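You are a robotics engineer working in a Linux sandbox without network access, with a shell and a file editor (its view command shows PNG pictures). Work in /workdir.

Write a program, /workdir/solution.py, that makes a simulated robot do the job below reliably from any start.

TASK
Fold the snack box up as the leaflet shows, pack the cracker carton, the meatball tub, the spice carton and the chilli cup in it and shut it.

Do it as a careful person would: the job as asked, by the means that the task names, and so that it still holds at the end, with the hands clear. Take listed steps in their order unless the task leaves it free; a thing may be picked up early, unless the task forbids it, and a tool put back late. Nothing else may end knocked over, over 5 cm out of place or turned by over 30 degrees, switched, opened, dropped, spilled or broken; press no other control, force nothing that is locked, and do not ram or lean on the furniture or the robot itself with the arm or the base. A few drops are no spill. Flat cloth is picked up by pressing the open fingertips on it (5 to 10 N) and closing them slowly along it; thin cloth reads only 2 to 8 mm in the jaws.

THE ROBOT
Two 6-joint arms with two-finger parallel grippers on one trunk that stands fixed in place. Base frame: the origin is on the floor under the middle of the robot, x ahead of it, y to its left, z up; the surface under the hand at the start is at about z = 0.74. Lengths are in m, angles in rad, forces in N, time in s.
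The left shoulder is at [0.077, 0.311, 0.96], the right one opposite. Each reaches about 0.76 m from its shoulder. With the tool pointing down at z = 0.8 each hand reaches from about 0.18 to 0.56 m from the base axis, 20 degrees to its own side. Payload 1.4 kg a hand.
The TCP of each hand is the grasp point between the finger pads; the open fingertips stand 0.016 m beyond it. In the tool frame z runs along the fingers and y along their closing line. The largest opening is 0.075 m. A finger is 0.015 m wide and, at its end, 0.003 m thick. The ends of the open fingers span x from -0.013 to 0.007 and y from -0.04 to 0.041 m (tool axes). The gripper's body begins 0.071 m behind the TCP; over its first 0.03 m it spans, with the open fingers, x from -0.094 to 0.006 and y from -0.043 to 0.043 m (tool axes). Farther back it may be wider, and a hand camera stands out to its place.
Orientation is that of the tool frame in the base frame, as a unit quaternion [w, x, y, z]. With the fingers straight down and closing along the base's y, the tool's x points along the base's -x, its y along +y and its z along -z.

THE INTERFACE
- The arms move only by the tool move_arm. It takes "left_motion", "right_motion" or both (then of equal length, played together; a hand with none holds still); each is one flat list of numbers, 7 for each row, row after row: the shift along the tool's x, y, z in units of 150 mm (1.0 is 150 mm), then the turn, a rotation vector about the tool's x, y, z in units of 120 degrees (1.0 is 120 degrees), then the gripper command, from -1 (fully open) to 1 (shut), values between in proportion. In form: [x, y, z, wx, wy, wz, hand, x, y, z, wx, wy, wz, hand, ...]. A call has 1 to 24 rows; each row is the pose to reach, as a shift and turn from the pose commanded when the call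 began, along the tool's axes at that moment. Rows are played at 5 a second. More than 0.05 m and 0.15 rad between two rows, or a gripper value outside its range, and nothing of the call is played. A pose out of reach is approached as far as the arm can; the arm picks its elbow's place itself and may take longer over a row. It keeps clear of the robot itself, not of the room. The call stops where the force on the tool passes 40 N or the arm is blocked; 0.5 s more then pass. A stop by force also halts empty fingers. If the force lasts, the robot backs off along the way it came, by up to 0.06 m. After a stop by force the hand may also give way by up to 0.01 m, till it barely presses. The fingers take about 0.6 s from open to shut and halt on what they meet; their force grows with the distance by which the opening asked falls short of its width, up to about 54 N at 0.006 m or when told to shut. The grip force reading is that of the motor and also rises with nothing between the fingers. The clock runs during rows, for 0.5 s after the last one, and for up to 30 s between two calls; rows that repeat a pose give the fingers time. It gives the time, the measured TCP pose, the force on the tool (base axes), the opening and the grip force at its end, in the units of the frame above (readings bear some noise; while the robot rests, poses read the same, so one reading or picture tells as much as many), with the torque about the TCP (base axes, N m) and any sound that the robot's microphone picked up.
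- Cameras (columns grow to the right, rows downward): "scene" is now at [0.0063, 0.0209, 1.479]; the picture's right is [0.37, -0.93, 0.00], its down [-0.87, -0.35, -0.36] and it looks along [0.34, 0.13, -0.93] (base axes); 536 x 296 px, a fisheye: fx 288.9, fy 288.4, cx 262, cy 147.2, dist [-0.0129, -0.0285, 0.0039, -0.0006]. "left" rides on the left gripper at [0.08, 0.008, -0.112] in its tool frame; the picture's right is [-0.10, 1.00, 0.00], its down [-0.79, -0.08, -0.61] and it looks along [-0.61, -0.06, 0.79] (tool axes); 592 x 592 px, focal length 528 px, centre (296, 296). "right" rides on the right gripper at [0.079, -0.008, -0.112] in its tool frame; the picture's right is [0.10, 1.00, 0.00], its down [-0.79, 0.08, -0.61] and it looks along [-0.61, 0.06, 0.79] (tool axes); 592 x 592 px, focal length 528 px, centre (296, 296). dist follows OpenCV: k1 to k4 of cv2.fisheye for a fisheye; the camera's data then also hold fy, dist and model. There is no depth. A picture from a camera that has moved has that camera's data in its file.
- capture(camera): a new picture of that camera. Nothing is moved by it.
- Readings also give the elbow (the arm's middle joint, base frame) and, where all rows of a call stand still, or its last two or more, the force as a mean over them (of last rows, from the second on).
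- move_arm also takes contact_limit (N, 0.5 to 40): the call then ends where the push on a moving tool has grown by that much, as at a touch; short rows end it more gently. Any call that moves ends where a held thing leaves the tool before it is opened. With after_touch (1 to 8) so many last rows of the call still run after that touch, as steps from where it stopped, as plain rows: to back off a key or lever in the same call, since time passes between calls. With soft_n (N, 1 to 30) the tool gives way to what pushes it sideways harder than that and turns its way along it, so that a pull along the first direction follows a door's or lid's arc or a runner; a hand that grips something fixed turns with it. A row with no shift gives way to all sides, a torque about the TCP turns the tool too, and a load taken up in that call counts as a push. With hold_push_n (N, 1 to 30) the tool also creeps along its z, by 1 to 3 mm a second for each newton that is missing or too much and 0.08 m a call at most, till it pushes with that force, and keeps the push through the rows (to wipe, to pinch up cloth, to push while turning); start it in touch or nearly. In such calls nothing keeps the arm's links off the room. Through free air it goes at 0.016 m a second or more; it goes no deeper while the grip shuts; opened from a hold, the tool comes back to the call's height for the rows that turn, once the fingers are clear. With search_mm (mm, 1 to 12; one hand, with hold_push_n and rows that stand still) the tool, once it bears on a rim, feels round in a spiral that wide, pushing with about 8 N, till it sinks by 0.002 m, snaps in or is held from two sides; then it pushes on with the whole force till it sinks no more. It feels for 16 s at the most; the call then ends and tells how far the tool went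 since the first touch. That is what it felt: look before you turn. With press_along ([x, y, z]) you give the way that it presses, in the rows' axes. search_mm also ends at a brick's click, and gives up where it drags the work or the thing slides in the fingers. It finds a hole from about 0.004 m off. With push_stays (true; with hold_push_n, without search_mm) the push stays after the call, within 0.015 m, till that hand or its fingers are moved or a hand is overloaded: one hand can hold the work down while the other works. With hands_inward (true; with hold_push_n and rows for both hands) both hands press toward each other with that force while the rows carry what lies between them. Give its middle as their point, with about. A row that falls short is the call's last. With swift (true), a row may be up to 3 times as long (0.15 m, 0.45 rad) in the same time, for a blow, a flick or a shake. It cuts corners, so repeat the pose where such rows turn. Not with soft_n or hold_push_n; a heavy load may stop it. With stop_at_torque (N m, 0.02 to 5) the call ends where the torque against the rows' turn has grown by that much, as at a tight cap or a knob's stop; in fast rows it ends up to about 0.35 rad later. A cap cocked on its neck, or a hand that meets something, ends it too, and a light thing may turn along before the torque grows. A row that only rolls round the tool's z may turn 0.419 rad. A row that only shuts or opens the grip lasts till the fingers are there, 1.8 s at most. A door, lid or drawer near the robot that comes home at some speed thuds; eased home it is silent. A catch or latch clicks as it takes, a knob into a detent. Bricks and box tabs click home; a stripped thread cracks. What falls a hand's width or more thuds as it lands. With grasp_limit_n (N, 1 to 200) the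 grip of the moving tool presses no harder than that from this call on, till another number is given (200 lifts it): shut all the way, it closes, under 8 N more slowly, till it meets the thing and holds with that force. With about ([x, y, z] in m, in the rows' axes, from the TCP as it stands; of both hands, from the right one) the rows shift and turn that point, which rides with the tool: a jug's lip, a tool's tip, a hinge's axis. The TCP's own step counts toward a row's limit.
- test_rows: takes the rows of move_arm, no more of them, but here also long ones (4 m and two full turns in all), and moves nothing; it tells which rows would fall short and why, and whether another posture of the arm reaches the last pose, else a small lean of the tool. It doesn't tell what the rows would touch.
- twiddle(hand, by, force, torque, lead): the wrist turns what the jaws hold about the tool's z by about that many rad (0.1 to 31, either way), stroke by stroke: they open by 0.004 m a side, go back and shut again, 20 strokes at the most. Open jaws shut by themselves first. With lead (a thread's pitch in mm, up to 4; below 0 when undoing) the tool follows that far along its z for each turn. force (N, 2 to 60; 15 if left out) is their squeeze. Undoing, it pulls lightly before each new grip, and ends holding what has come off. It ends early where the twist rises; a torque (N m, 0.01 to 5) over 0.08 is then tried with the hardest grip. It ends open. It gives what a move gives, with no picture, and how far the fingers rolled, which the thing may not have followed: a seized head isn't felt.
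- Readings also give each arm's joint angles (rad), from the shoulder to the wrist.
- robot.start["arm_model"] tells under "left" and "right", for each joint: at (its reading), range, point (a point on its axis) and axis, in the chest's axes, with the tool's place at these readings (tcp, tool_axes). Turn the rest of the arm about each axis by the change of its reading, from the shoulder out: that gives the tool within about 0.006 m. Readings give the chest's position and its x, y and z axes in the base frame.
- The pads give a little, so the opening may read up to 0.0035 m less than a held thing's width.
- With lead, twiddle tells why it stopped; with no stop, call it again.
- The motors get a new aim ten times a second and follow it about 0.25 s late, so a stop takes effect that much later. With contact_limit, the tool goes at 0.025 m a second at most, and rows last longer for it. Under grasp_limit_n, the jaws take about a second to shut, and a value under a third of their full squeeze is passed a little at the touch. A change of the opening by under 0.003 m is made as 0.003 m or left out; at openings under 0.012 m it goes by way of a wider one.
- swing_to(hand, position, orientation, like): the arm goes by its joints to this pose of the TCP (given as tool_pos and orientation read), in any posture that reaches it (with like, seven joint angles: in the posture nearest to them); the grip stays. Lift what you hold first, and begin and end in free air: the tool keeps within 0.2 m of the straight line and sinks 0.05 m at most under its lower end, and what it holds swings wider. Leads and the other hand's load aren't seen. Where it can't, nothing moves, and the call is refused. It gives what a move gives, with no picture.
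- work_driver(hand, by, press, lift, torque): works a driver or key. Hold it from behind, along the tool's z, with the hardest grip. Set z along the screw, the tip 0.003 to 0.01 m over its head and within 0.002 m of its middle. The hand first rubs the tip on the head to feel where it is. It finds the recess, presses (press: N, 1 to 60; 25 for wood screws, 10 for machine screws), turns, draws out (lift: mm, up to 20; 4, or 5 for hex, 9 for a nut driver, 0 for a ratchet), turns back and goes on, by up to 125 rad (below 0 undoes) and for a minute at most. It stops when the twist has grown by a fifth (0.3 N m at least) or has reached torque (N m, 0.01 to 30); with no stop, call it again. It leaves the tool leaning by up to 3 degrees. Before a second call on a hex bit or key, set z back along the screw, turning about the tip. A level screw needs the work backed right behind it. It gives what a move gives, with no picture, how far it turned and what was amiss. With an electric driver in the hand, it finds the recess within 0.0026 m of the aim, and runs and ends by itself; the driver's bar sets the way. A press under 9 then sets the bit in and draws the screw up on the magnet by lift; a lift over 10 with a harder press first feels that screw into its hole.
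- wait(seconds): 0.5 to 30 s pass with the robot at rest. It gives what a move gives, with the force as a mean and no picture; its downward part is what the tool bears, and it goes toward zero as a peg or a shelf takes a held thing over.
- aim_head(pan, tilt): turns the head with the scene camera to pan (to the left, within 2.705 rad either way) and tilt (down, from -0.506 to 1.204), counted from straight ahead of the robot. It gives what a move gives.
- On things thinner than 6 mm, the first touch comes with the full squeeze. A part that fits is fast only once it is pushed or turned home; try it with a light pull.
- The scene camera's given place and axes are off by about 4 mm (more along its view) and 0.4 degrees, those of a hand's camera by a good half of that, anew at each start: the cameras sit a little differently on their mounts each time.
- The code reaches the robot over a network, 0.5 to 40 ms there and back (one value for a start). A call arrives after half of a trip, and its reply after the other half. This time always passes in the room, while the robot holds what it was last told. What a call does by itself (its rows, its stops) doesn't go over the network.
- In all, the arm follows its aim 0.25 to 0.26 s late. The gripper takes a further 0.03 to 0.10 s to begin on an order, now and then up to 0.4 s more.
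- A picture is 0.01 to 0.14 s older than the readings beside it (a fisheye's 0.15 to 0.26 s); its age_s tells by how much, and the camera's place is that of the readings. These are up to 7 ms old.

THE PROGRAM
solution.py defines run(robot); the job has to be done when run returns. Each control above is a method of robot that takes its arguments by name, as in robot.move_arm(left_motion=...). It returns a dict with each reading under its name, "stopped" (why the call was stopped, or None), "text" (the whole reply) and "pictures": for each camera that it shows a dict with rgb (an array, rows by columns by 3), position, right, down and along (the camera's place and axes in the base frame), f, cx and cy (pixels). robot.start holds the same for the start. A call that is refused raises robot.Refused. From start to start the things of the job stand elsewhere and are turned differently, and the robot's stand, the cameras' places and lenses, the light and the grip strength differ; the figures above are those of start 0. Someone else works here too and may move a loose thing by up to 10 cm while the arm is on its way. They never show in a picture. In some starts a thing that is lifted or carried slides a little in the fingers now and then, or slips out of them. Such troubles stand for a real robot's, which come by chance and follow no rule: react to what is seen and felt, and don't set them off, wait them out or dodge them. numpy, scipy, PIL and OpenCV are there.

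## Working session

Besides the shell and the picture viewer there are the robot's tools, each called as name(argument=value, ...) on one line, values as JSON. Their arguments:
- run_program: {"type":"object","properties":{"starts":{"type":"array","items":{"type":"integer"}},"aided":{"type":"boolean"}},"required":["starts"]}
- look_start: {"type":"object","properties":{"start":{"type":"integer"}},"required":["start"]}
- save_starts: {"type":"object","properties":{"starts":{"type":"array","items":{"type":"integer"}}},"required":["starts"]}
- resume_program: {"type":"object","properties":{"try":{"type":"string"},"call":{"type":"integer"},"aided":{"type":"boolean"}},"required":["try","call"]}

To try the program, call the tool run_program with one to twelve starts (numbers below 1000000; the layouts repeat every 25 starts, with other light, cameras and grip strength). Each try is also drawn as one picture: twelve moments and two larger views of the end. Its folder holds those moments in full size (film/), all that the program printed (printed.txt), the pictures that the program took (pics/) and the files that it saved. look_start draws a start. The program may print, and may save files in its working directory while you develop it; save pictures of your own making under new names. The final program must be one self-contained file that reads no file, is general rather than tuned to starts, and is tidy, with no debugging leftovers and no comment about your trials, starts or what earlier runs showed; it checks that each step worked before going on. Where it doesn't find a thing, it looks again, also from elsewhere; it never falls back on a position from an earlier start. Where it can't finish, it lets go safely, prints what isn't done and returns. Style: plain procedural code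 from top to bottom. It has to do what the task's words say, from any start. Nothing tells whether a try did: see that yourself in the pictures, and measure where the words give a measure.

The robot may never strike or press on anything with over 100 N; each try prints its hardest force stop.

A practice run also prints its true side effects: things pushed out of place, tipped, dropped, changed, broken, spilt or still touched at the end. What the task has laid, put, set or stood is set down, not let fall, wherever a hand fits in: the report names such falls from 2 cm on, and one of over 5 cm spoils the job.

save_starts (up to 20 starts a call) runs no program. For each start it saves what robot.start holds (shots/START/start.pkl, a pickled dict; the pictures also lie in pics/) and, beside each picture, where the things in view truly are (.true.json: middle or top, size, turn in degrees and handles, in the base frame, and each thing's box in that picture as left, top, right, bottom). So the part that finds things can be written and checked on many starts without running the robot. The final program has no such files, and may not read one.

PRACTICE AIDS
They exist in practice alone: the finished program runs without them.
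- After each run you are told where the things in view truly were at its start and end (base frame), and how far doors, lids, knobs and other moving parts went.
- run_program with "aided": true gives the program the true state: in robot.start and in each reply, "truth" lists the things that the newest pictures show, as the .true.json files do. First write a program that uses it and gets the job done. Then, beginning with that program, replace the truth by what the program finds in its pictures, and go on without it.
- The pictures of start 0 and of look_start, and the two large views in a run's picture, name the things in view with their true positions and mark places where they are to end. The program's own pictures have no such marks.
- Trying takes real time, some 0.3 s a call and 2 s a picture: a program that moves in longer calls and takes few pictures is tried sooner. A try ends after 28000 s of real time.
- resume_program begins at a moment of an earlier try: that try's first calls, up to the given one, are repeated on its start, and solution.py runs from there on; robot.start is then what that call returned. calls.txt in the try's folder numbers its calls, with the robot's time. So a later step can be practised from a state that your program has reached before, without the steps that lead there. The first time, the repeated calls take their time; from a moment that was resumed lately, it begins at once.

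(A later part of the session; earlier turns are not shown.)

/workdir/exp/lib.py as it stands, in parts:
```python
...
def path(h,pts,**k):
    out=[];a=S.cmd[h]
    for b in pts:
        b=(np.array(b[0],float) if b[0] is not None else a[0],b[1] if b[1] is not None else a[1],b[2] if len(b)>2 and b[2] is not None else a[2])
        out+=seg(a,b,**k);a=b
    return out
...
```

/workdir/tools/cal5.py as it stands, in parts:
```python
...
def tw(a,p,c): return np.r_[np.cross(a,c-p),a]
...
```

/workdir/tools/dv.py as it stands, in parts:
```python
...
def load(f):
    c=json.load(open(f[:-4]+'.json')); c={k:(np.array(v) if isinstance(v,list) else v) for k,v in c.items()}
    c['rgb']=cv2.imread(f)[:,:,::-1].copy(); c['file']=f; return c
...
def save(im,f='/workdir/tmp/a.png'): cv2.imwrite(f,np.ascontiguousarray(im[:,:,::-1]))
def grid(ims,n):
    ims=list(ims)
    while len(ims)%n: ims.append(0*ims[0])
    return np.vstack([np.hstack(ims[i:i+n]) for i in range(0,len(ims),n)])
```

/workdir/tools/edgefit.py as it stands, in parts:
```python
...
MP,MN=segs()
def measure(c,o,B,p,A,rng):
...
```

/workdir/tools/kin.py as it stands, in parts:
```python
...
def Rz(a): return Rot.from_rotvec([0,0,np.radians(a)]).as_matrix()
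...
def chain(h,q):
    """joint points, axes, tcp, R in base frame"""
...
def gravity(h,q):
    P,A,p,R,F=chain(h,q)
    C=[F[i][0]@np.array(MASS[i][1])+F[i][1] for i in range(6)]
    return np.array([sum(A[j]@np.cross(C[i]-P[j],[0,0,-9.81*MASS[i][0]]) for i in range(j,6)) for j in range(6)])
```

```bash
cd /workdir; cat > tools/cal6.py <<'EOF'
from cal5 import *
L=pickle.load(open('runs/025_start4/log.pkl','rb'))
for h in('right','left'):
    for v in V:
        if v['h']!=h or v['good']<.95 or len(v['m'][0])<120: continue
        q=v['q'];P,AX,tcp,R,F=chain(h,q);c=v['c']['position'];J=np.array([tw(AX[i],P[i],c) for i in range(6)]).T
        dq=np.linalg.solve(J,v['y']); C=np.linalg.inv((v['W']@J).T@(v['W']@J))
        e=v['e']; i=[k for k,a in enumerate(L) if a['n']==e['n']][0]; pe=L[i-3] if L[i-3]['kind']=='wait' else L[i-4]
        qp=ik(h,pe[h+'_tool_pos'],mat(pe[h+'_orientation'])) if h+'_tool_pos' in pe else q
        qc=ik(h,*e['cmd'][h][:2])
        print(v['f'][-13:-9],'dq',*['%5.1f'%a for a in np.degrees(dq)],'sd%.1f'%np.degrees(np.sqrt(C.diagonal())).max(),'q',*['%5.2f'%a for a in q],'tau',*['%5.2f'%a for a in gravity(h,q)[1:]],''.join('+' if a>0 else '-' for a in q-qp),*['%4.1f'%a for a in np.degrees(qc-q)])
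EOF
python3 tools/cal6.py
```

```text
031_ dq  -0.8   2.7  -3.2   3.8   0.2   0.4 sd0.7 q  0.23  0.75  1.46  1.16  2.07 -1.20 tau 10.09  4.49 -0.11 -0.27 -0.00 -+--+- -0.2  0.6 -0.3 -0.1  0.3 -0.5
034_ dq  -1.3   3.1  -3.6   3.5  -0.1  -0.3 sd1.2 q  0.43  0.75  1.39  1.09  1.61 -0.69 tau 10.39  4.79  0.08 -0.05 -0.00 +----+ -0.2 -0.4 -0.1 -0.2 -0.1  0.4
044_ dq  -0.9   1.6  -1.6   3.6   1.8   1.3 sd0.5 q  0.31  0.67  1.87  1.13  1.97  0.26 tau  8.36  3.24 -0.57 -0.15  0.02 +-+--+  0.1 -0.6  0.3 -0.4 -0.4  0.2
047_ dq  -2.0   2.7  -2.0   3.0   0.9  -0.8 sd0.6 q  0.63  0.38  1.98  0.84  1.57  0.42 tau  7.47  4.39  0.10  0.02  0.00 +-+--+ -0.1 -0.4  0.3  0.0 -0.4  0.0
051_ dq  -1.6   2.2  -3.0   4.7  -0.3  -0.9 sd0.7 q  0.88  0.34  2.09  0.79  1.72  0.06 tau  6.93  4.19  0.06 -0.07  0.01 +-+-+-  0.0 -0.6  0.2 -0.1  0.1 -0.4
054_ dq  -2.1   2.3  -1.8   3.0   0.7  -0.9 sd0.8 q  0.66  0.56  1.78  1.07  1.41  0.07 tau  8.48  4.15 -0.20  0.08 -0.01 -+-+-+ -0.0  0.9 -0.6  0.4 -0.5  0.4
061_ dq  -2.2   2.2  -0.4   1.5   0.8  -0.9 sd0.3 q  0.84  0.70  1.61  1.20  1.61  0.98 tau  9.37  4.06 -0.34  0.02  0.02 -+-+-+ -0.1  0.5 -0.4  0.4 -0.4  0.4
064_ dq  -2.8   0.0  -1.2   2.6  -2.9  -2.5 sd1.4 q  0.97  0.41  1.93  0.91  1.67  0.84 tau  7.66  4.41  0.05 -0.01  0.01 +-+-+-  0.0 -0.8  0.6 -0.5  0.2 -0.5
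115_ dq  -1.7   2.7  -2.4   2.8   0.3  -1.0 sd0.6 q  0.33  0.33  2.30  0.62  2.01 -0.71 tau  6.22  3.59  0.05 -0.24  0.01 ++-+++  0.2  0.5 -0.2  0.0  0.6  0.2
118_ dq  -1.5   2.6  -2.4   3.2  -1.1  -0.4 sd0.4 q  0.60  0.40  2.04  0.34  1.87 -0.93 tau  7.97  4.77  0.69 -0.17  0.02 ++---- -0.0  0.5 -0.2  0.4 -0.5 -0.3
129_ dq  -1.8   2.4  -1.6   2.6  -1.9  -1.3 sd0.5 q  0.78  0.32  2.14  0.66  1.73 -1.60 tau  6.92  4.33  0.28 -0.13  0.00 +-++--  0.1 -0.8  0.4 -0.1 -0.3 -0.4
139_ dq  -3.1   0.8   0.8  -1.8   1.6  -2.7 sd0.9 q  0.49  0.42  2.23  0.67  2.24 -1.31 tau  6.78  3.45 -0.01 -0.33 -0.00 +-+-++  0.3 -0.3 -0.1  0.2  0.5  0.4
142_ dq  -2.7   1.6  -0.3   0.7  -1.3  -3.2 sd0.4 q  1.16  0.51  1.99  0.64  2.37 -1.18 tau  8.15  4.14  0.22 -0.38  0.01 ++--++ -0.0  0.5 -0.4  0.0  0.6  0.2
156_ dq  -1.0   2.2  -3.9   4.1   1.8   1.0 sd0.6 q -0.40  0.77  1.44  1.41  1.58  1.33 tau  9.84  4.14 -0.46  0.04  0.02 -+-+++  0.0  0.7 -0.4  0.4  0.2  0.1
/164 dq  -1.0   2.0  -2.2   3.6  -1.1   0.5 sd1.1 q  0.88  0.63  1.56  0.93  1.53 -0.27 tau  9.67  4.86  0.22  0.01 -0.00 ++----  0.0  0.6 -0.4  0.2  0.1 -0.1
/167 dq  -1.8   1.8  -2.0   3.3  -2.4  -0.6 sd1.4 q  1.07  0.73  1.42  1.03  1.87 -0.53 tau 10.32  4.81  0.13 -0.17  0.01 ++-++- -0.0  0.8 -0.5  0.1  0.2 -0.1
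/171 dq  -1.4   2.0  -2.9   4.0  -2.6   0.2 sd1.0 q  1.12  0.89  1.22  0.98  1.87 -0.72 tau 11.40  5.00  0.26 -0.18  0.01 ++--+-  0.1  0.4  0.2 -0.1  0.2 -0.3
/174 dq  -1.4   2.3  -3.8   4.8  -2.5  -0.4 sd0.8 q  1.02  0.89  1.18  1.15  1.63 -0.86 tau 11.25  4.88  0.09 -0.07 -0.00 ---+-- -0.0 -0.4 -0.7  0.5 -0.1  0.0
/177 dq  -1.6   2.2  -2.8   3.9  -2.1  -0.0 sd1.1 q  0.91  0.80  1.31  1.01  1.60 -1.23 tau 10.87  4.98  0.24 -0.06  0.00 --+--- -0.1 -0.8  0.1  0.2 -0.5 -0.5
/187 dq  -1.3   1.7  -2.8   4.5  -2.7   0.2 sd0.7 q  0.95  0.63  1.59  0.80  1.63 -1.91 tau  9.86  5.00  0.42 -0.08  0.00 --+---  0.1 -1.0  0.6 -0.3 -0.1 -0.1
/194 dq  -1.3   4.5  -6.6   6.1  -1.6  -0.6 sd1.0 q  0.73  0.93  1.07  0.89  1.64 -1.58 tau 12.02  5.43  0.59 -0.08  0.01 -+---+  0.2  0.4  0.2 -0.3 -0.3  0.3
/204 dq  -1.3   2.4  -1.7   3.8  -2.2   1.0 sd1.2 q  1.06  1.16  0.97  0.90  2.36 -1.69 tau 12.64  5.10  0.38 -0.37  0.00 -+-++- -0.1  0.6 -0.2  0.1  0.3 -0.6
/207 dq  -1.7   6.8 -12.6  10.1  -3.0  -0.6 sd1.4 q  1.28  1.18  0.75  1.41  2.16 -1.35 tau 12.44  4.84 -0.04 -0.31 -0.00 ++-+-+ -0.1  0.8 -0.9  0.6 -0.2  0.4
/210 dq  -1.8   2.2  -3.5   3.4  -2.4  -1.5 sd1.3 q  1.08  1.06  0.85  1.39  1.96 -1.04 tau 12.05  4.86 -0.02 -0.22  0.00 --+--+  0.2 -0.8  0.0  0.5 -0.5  0.3
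/214 dq  -1.5   2.6  -5.3   5.3  -2.7   0.2 sd0.9 q  0.97  1.16  0.77  1.10  2.20 -0.49 tau 12.76  5.22  0.34 -0.30  0.03 -+--++  0.1  0.7 -0.0 -0.5  0.5  0.0
/223 dq  -1.0   1.1  -1.5   2.7  -0.9   1.0 sd1.5 q  1.04  0.88  1.14  1.26  1.63  0.42 tau 11.14  4.81 -0.02 -0.01  0.01 ++-+-+ -0.0  0.6 -0.5  0.4 -0.4  0.3
/227 dq  -1.4   3.2  -6.0   5.7  -1.7   0.4 sd2.7 q  0.92  1.04  0.93  1.34  1.40  0.81 tau 11.90  4.83 -0.03  0.12 -0.00 -+-+-+  0.0  0.6 -0.4  0.6 -0.2  0.3
/236 dq  -1.8  -0.7   3.0  -0.3  -2.3  -0.5 sd0.9 q  0.84  1.05  0.82  1.26  1.57  1.12 tau 12.26  5.12  0.23  0.05 -0.00 ++--+- -0.1 -0.4  0.0 -0.1  0.0 -0.2
/240 dq  -1.8   2.1  -3.6   4.4  -2.7  -0.2 sd1.2 q  1.03  1.00  0.93  1.29  1.61  1.80 tau 11.93  5.01  0.13  0.03  0.00 +-++++ -0.2 -0.9  0.3  0.0  0.3  0.4
/243 dq  -1.6   0.8  -1.4   3.3  -2.1  -0.6 sd1.6 q  0.81  1.04  0.85  1.34  1.26  1.91 tau 12.12  5.01  0.12  0.19  0.01 -+-+-+  0.3  0.7 -0.3  0.2 -0.3  0.3
/246 dq  -1.5  15.8 -30.4  18.2  -2.2  -1.1 sd4.5 q  0.63  1.31  0.36  1.39  1.21  1.35 tau 13.08  5.14  0.34  0.22 -0.01 -+-+--  0.1  0.7 -0.6  0.4 -0.5 -0.3
/249 dq  -2.0   2.2  -3.5   5.2  -2.4  -1.2 sd0.7 q  0.57  0.79  1.46  0.58  1.08  1.53 tau 11.00  5.16  0.64  0.26 -0.02 --+--+ -0.1 -1.0  0.9 -0.6 -0.4  0.4
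/253 dq  -1.8   1.5   0.2   1.7  -1.9  -0.5 sd4.5 q  0.58  0.85  1.41  0.51  0.94  1.77 tau 11.40  5.22  0.72  0.30 -0.01 ++---+  0.2  0.5  0.1 -0.5 -0.4  0.3
/256 dq  -2.2   1.4  -0.9   3.3  -2.7  -1.1 sd1.9 q  0.89  0.61  1.71  0.62  1.12  1.74 tau  9.63  4.91  0.52  0.25 -0.01 +-+++- -0.2 -0.7  0.3 -0.0  0.4 -0.2
/259 dq  -2.0   0.5  -1.9   3.5  -2.5   0.3 sd0.8 q  0.92  0.55  1.81  0.46  1.28  1.76 tau  9.27  4.96  0.68  0.18 -0.01 +-+-++  0.2 -0.6  0.0 -0.2  0.3  0.2
/266 dq  -1.4   1.7  -1.2   2.5  -2.7  -1.7 sd0.5 q  0.97  0.67  1.54  0.94  1.56  0.48 tau  9.87  4.78  0.17  0.03 -0.00 +--++-  0.0 -0.8 -0.3  0.2  0.2 -0.1
/269 dq  -1.5   0.7  -1.1   3.5  -3.1  -0.4 sd0.6 q  0.90  0.39  2.13  0.13  1.56 -1.48 tau  7.89  4.73  0.89 -0.04  0.02 --+--- -0.2 -0.8  0.2 -0.1 -0.2 -0.1
```

```bash
cd /workdir; python3 - <<'EOF'
import sys; sys.path.insert(0,'tools')
from dv import *
V=pickle.load(open('tmp/views.pkl','rb')); o=np.array([0.3916,-0.1868,0.74]);B=Rz(0.2)
ims=[]
for k,(x,y) in (('118_',(300,330)),('061_',(300,330)),('/227',(300,330)),('132_',(250,300))):
    v=[v for v in V if k in v['f']][0]; im=cv2.imread(v['f'])[::-1,::-1,::-1]
    ims.append(cv2.resize(im[y-130:y+130,x-130:x+130],(780,780),interpolation=cv2.INTER_CUBIC))
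save(grid(ims,2))
EOF
```

```text
(no output)
```

View /workdir/tmp/a.png

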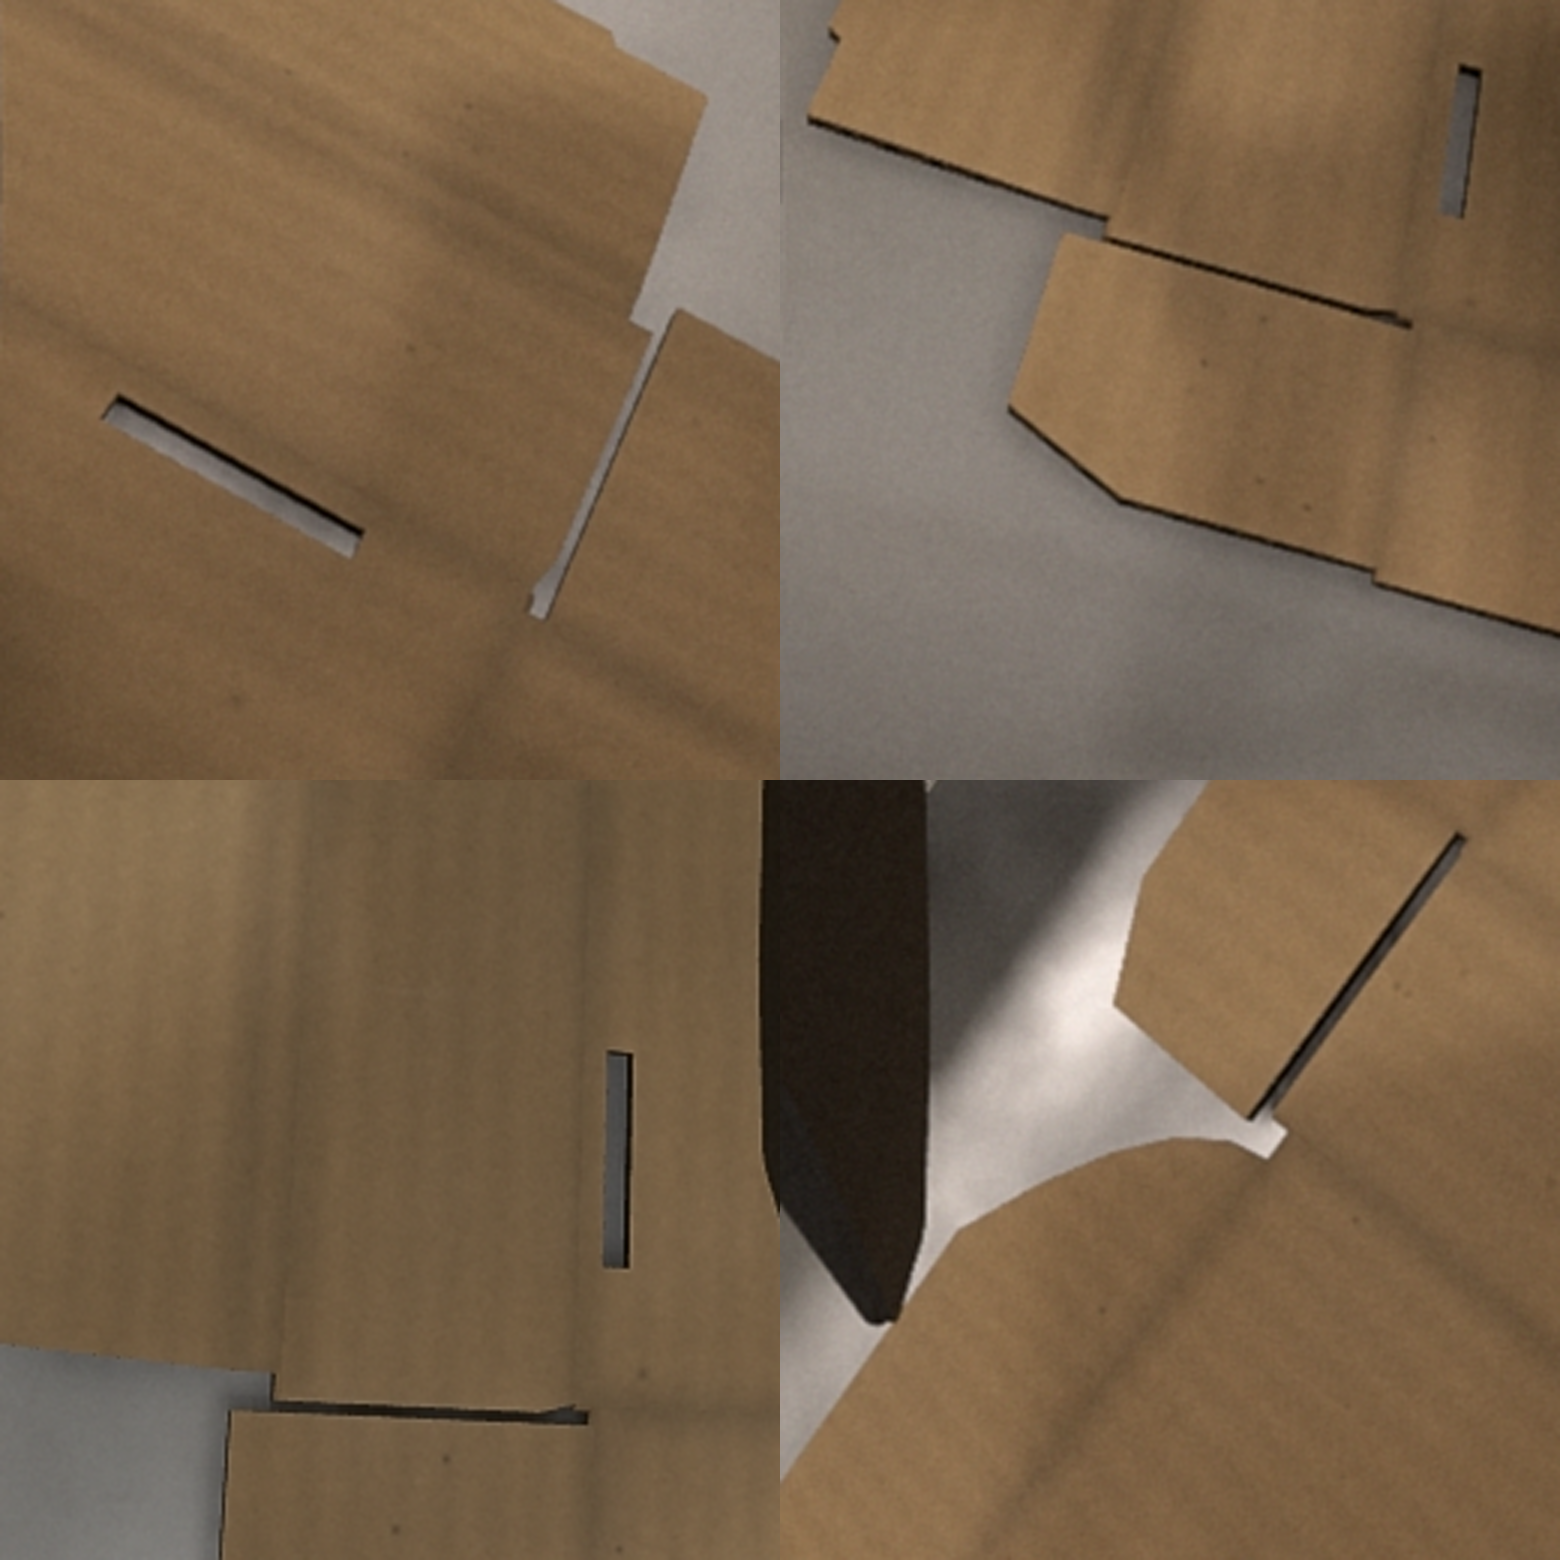

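```bash
cd /workdir; cat > tools/ba.py <<'EOF'
from edgefit import *
import scipy.sparse as sp
V=pickle.load(open('tmp/views.pkl','rb')); o=np.array([0.3916,-0.1868,0.74]);B=Rz(0.2)
# directed half-outline segments, card on the right-hand side (as in segs)
CH=[[(0,183.3),(34,183.3)],[(35,186.2),(67.5,186.2)],[(68.5,183.3),(87.3,183.3),(89.8,131)],[(94.5,130.6),(94.5,88)],[(96.5,80),(96.5,137),(130.3,137),(139.8,117),(139.8,78.2)],[(141.2,78.2),(141.2,-78.2)],
 [(139.5,-78.2),(139.5,-114.5),(130,-133.3),(96,-133.3),(96,-80)],[(91.5,-82),(91.5,-130.6)],[(87.3,-137),(98,-141.5),(107,-151),(117,-166),(124,-183),(124,-264),(87.3,-277.5)],[(80,-284),(69,-324.5),(0,-324.5)],[(32,76.4),(32,72),(69,72),(69,76.4),(32,76.4)]]
X=np.array([p for c in CH for p in c],float); SG=[];i=0
for c in CH: SG+=[(i+k,i+k+1) for k in range(len(c)-1)]; i+=len(c)
SM=[]
for a,b in SG:
    l=np.linalg.norm(X[b]-X[a])
    if l<4: continue
    n=max(1,int((l-3)/2.5))
    for s in(1,-1): SM+=[(a,b,(1.5+t*(l-3))/l,s) for t in (np.arange(n)+.5)/n]
SM=np.array(SM);IA,IB=SM[:,0].astype(int),SM[:,1].astype(int);X0=X.copy()
def pts(X):
    P=X[IA]*(1-SM[:,2:3])+X[IB]*SM[:,2:3]; d=X[IB]-X[IA]; N=np.c_[-d[:,1],d[:,0]]/np.linalg.norm(d,axis=1)[:,None]; m=np.c_[SM[:,3],np.ones(len(SM))]
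    return np.c_[P*m/1000,np.full(len(P),.002)],np.c_[N*m,0*P[:,0]]
import edgefit
K={h:np.zeros(4) for h in('left','right')}
for v in V: v['img']=load(v['f']); v['y']=np.zeros(6)
def pj(v,P,y,k):
    q=(P-v['p']-y[:3])@(ex(y[3:])@v['A']); u=q[:,:2]/q[:,2:]; return u*(1+k[3]*(u*u).sum(1))[:,None]*v['c']['f']*(1+k[0])+[v['c']['cx'],v['c']['cy']]+k[1:3]*528
for it,(rng,free) in enumerate(((7,0),(5,0),(4,0),(3,1),(3,0))):
    edgefit.MP,edgefit.MN=pts(X); W=edgefit.MP@B.T+o
    for v in V:
        P,uv,m=measure(v['img'],o,B,v['p']+v['y'][:3],ex(v['y'][3:])@v['A'],rng); v['i']=np.linalg.norm(P[:,None]-W[None],axis=2).argmin(1); v['uv']=uv; v['n']=m
    if not free: K={h:np.zeros(4) for h in K}
    for _ in range(4):
        nx=X.size; H=np.zeros((nx+8+6*len(V),)*2); g=np.zeros(len(H)); R=[]; W=pts(X)[0]@B.T+o
        dW=[(pts(X+np.eye(nx)[j].reshape(-1,2)*.01)[0]@B.T+o) for j in range(nx)]
        for n,v in enumerate(V):
            k=K[v['h']]; f=lambda W,y,k:((pj(v,W[v['i']],y,k)-v['uv'])*v['n']).sum(1); r=f(W,v['y'],k)
            J=np.stack([(f(w,v['y'],k)-r)/.01 for w in dW]+[(f(W,v['y'],k+e*1e-5)-r)/1e-5*free for e in np.eye(4)]+[(f(W,v['y']+e*1e-5,k)-r)/1e-5 for e in np.eye(6)],1)
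            ix=np.r_[:nx,nx+4*(v['h']=='left')+np.arange(4),nx+8+6*n+np.arange(6)]; w=1/(1+(r/(0.4 if it>1 else 1))**2)
            H[np.ix_(ix,ix)]+=J.T@(J*w[:,None]); g[ix]+=J.T@(r*w); R.append(r); v['r']=r
        pr=np.r_[np.full(nx,.2),np.full(8,100.),np.full(6*len(V),30.)]; x=np.r_[(X-X0).ravel(),K['right'],K['left'],np.concatenate([v['y'] for v in V])]
        d=-np.linalg.solve(H+np.diag(pr),g+pr*x); X=X+d[:nx].reshape(-1,2); K['right']=K['right']+d[nx:nx+4];K['left']=K['left']+d[nx+4:nx+8]
        for n,v in enumerate(V): v['y']=v['y']+d[nx+8+6*n:][:6]
    r=np.concatenate(R); print(it,len(r),'med %.3f'%np.median(abs(r)),(abs(r)<1).mean().round(3),K)
i=0
for c in CH: print(X[i:i+len(c)].round(1).tolist()); i+=len(c)
for v in V:
    v['p']=v['p']+v['y'][:3]; v['A']=ex(v['y'][3:])@v['A']; k=abs(v['r'])<1; v['m']=[W[v['i']][k],v['uv'][k],v['n'][k]]; v['good']=k.mean(); del v['img']
pickle.dump(V,open('tmp/views2.pkl','wb'))
EOF
python3 tools/ba.py; sed -i 's/views.pkl/views2.pkl/' tools/cal5.py; python3 tools/cal5.py | sed -n '1,4p;13,17p;26p'
```

```text
0 12163 med 0.090 0.997 {'left': array([0., 0., 0., 0.]), 'right': array([0., 0., 0., 0.])}
1 12655 med 0.082 0.999 {'left': array([0., 0., 0., 0.]), 'right': array([0., 0., 0., 0.])}
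2 12690 med 0.079 0.999 {'left': array([0., 0., 0., 0.]), 'right': array([0., 0., 0., 0.])}
3 12726 med 0.078 0.999 {'left': array([-0.002,  0.001, -0.   ,  0.001]), 'right': array([-0.001,  0.   , -0.   ,  0.001])}
4 12694 med 0.084 1.0 {'left': array([0., 0., 0., 0.]), 'right': array([0., 0., 0., 0.])}
[[-0.0, 183.5], [34.0, 183.5]]
[[35.0, 186.5], [67.5, 186.5]]
[[68.5, 183.5], [85.7, 183.5], [88.9, 130.9]]
[[92.9, 130.6], [92.9, 88.0]]
[[94.7, 80.0], [94.7, 137.3], [128.4, 137.3], [138.5, 117.1], [138.4, 78.2]]
[[140.4, 78.2], [140.4, -78.2]]
[[138.4, -78.2], [138.5, -115.0], [128.4, -135.1], [94.6, -135.1], [94.6, -80.0]]
[[91.4, -82.0], [91.5, -130.6]]
[[87.3, -137.1], [99.3, -141.0], [110.3, -152.0], [119.3, -165.6], [127.8, -182.5], [127.8, -261.5], [87.3, -277.5]]
[[82.1, -284.6], [70.4, -324.7], [-0.0, -324.7]]
[[32.0, 76.4], [32.0, 72.0], [68.6, 72.0], [68.6, 76.5], [32.0, 76.6]]
r 44 off ct cr | chi 7.36 tcp mm [5.3 6.3 3.8] deg [0.8  1.   0.29]
r 44 off bt ct cr | chi 4.78 tcp mm [1.9 3.4 3.7] deg [0.79 0.49 0.25]
r 44 off flex ct cr | chi 6.83 tcp mm [4.5 6.2 3.8] deg [0.83 0.93 0.27]
r 44 off flex bt ct cr | chi 4.74 tcp mm [1.8 3.9 3.9] deg [0.81 0.58 0.26]
r 44 off flex lash sin sin2 twist bt br ln ct cr | chi 4.22 tcp mm [2.1 3.9 2.8] deg [0.91 0.58 0.25]
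l 34 off ct cr | chi 4.44 tcp mm [2.5 2.  3.9] deg [0.75 0.87 0.48]
l 34 off bt ct cr | chi 4.00 tcp mm [2.2 1.7 4.3] deg [0.76 0.5  0.46]
l 34 off flex ct cr | chi 4.55 tcp mm [2.5 2.1 4.1] deg [0.8  0.91 0.43]
l 34 off flex bt ct cr | chi 3.80 tcp mm [2.2 1.5 4.5] deg [0.7  0.57 0.46]
l 34 off flex lash sin sin2 twist bt br ln ct cr | chi 3.33 tcp mm [1.5 1.4 4.1] deg [0.59 0.28 0.36]
```

```bash
cd /workdir; ls; cat go.sh; ls exp tools runs
```

```text
exp
go.sh
pics
runs
shots
solution.py
start0
tmp
tools
#!/bin/bash
cd /workdir; cp exp/$1.py solution.py; python3 tools/dry.py 2>&1 | tail -${2:-15} | cut -c1-200
exp:
__pycache__
e1.py
e10.py
e11.py
e12.py
e2.py
e3.py
e4.py
e5.py
e6.py
e7.py
e8.py
e9.py
lib.py

runs:
002_start1
004_start4
005_start4
006_start4
007_start4
008_start4
009_start4
010_start4
011_start4
012_start4
013_start4
014_start4
015_start4
016_start4
017_start4
018_start4
019_start4
020_start4
021_start4
022_start4
023_start4
024_start4
025_start4

tools:
__pycache__
ba.py
bodyfit.py
cal1.py
cal2.py
cal3.py
cal5.py
cal6.py
dry.py
dv.py
edgefit.py
flatfit.py
geom.py
guard.py
guardfit.py
kin.py
kin0.py
last.sh
lay2.py
layouts.py
lg.sh
pics.py
stiff.py
```

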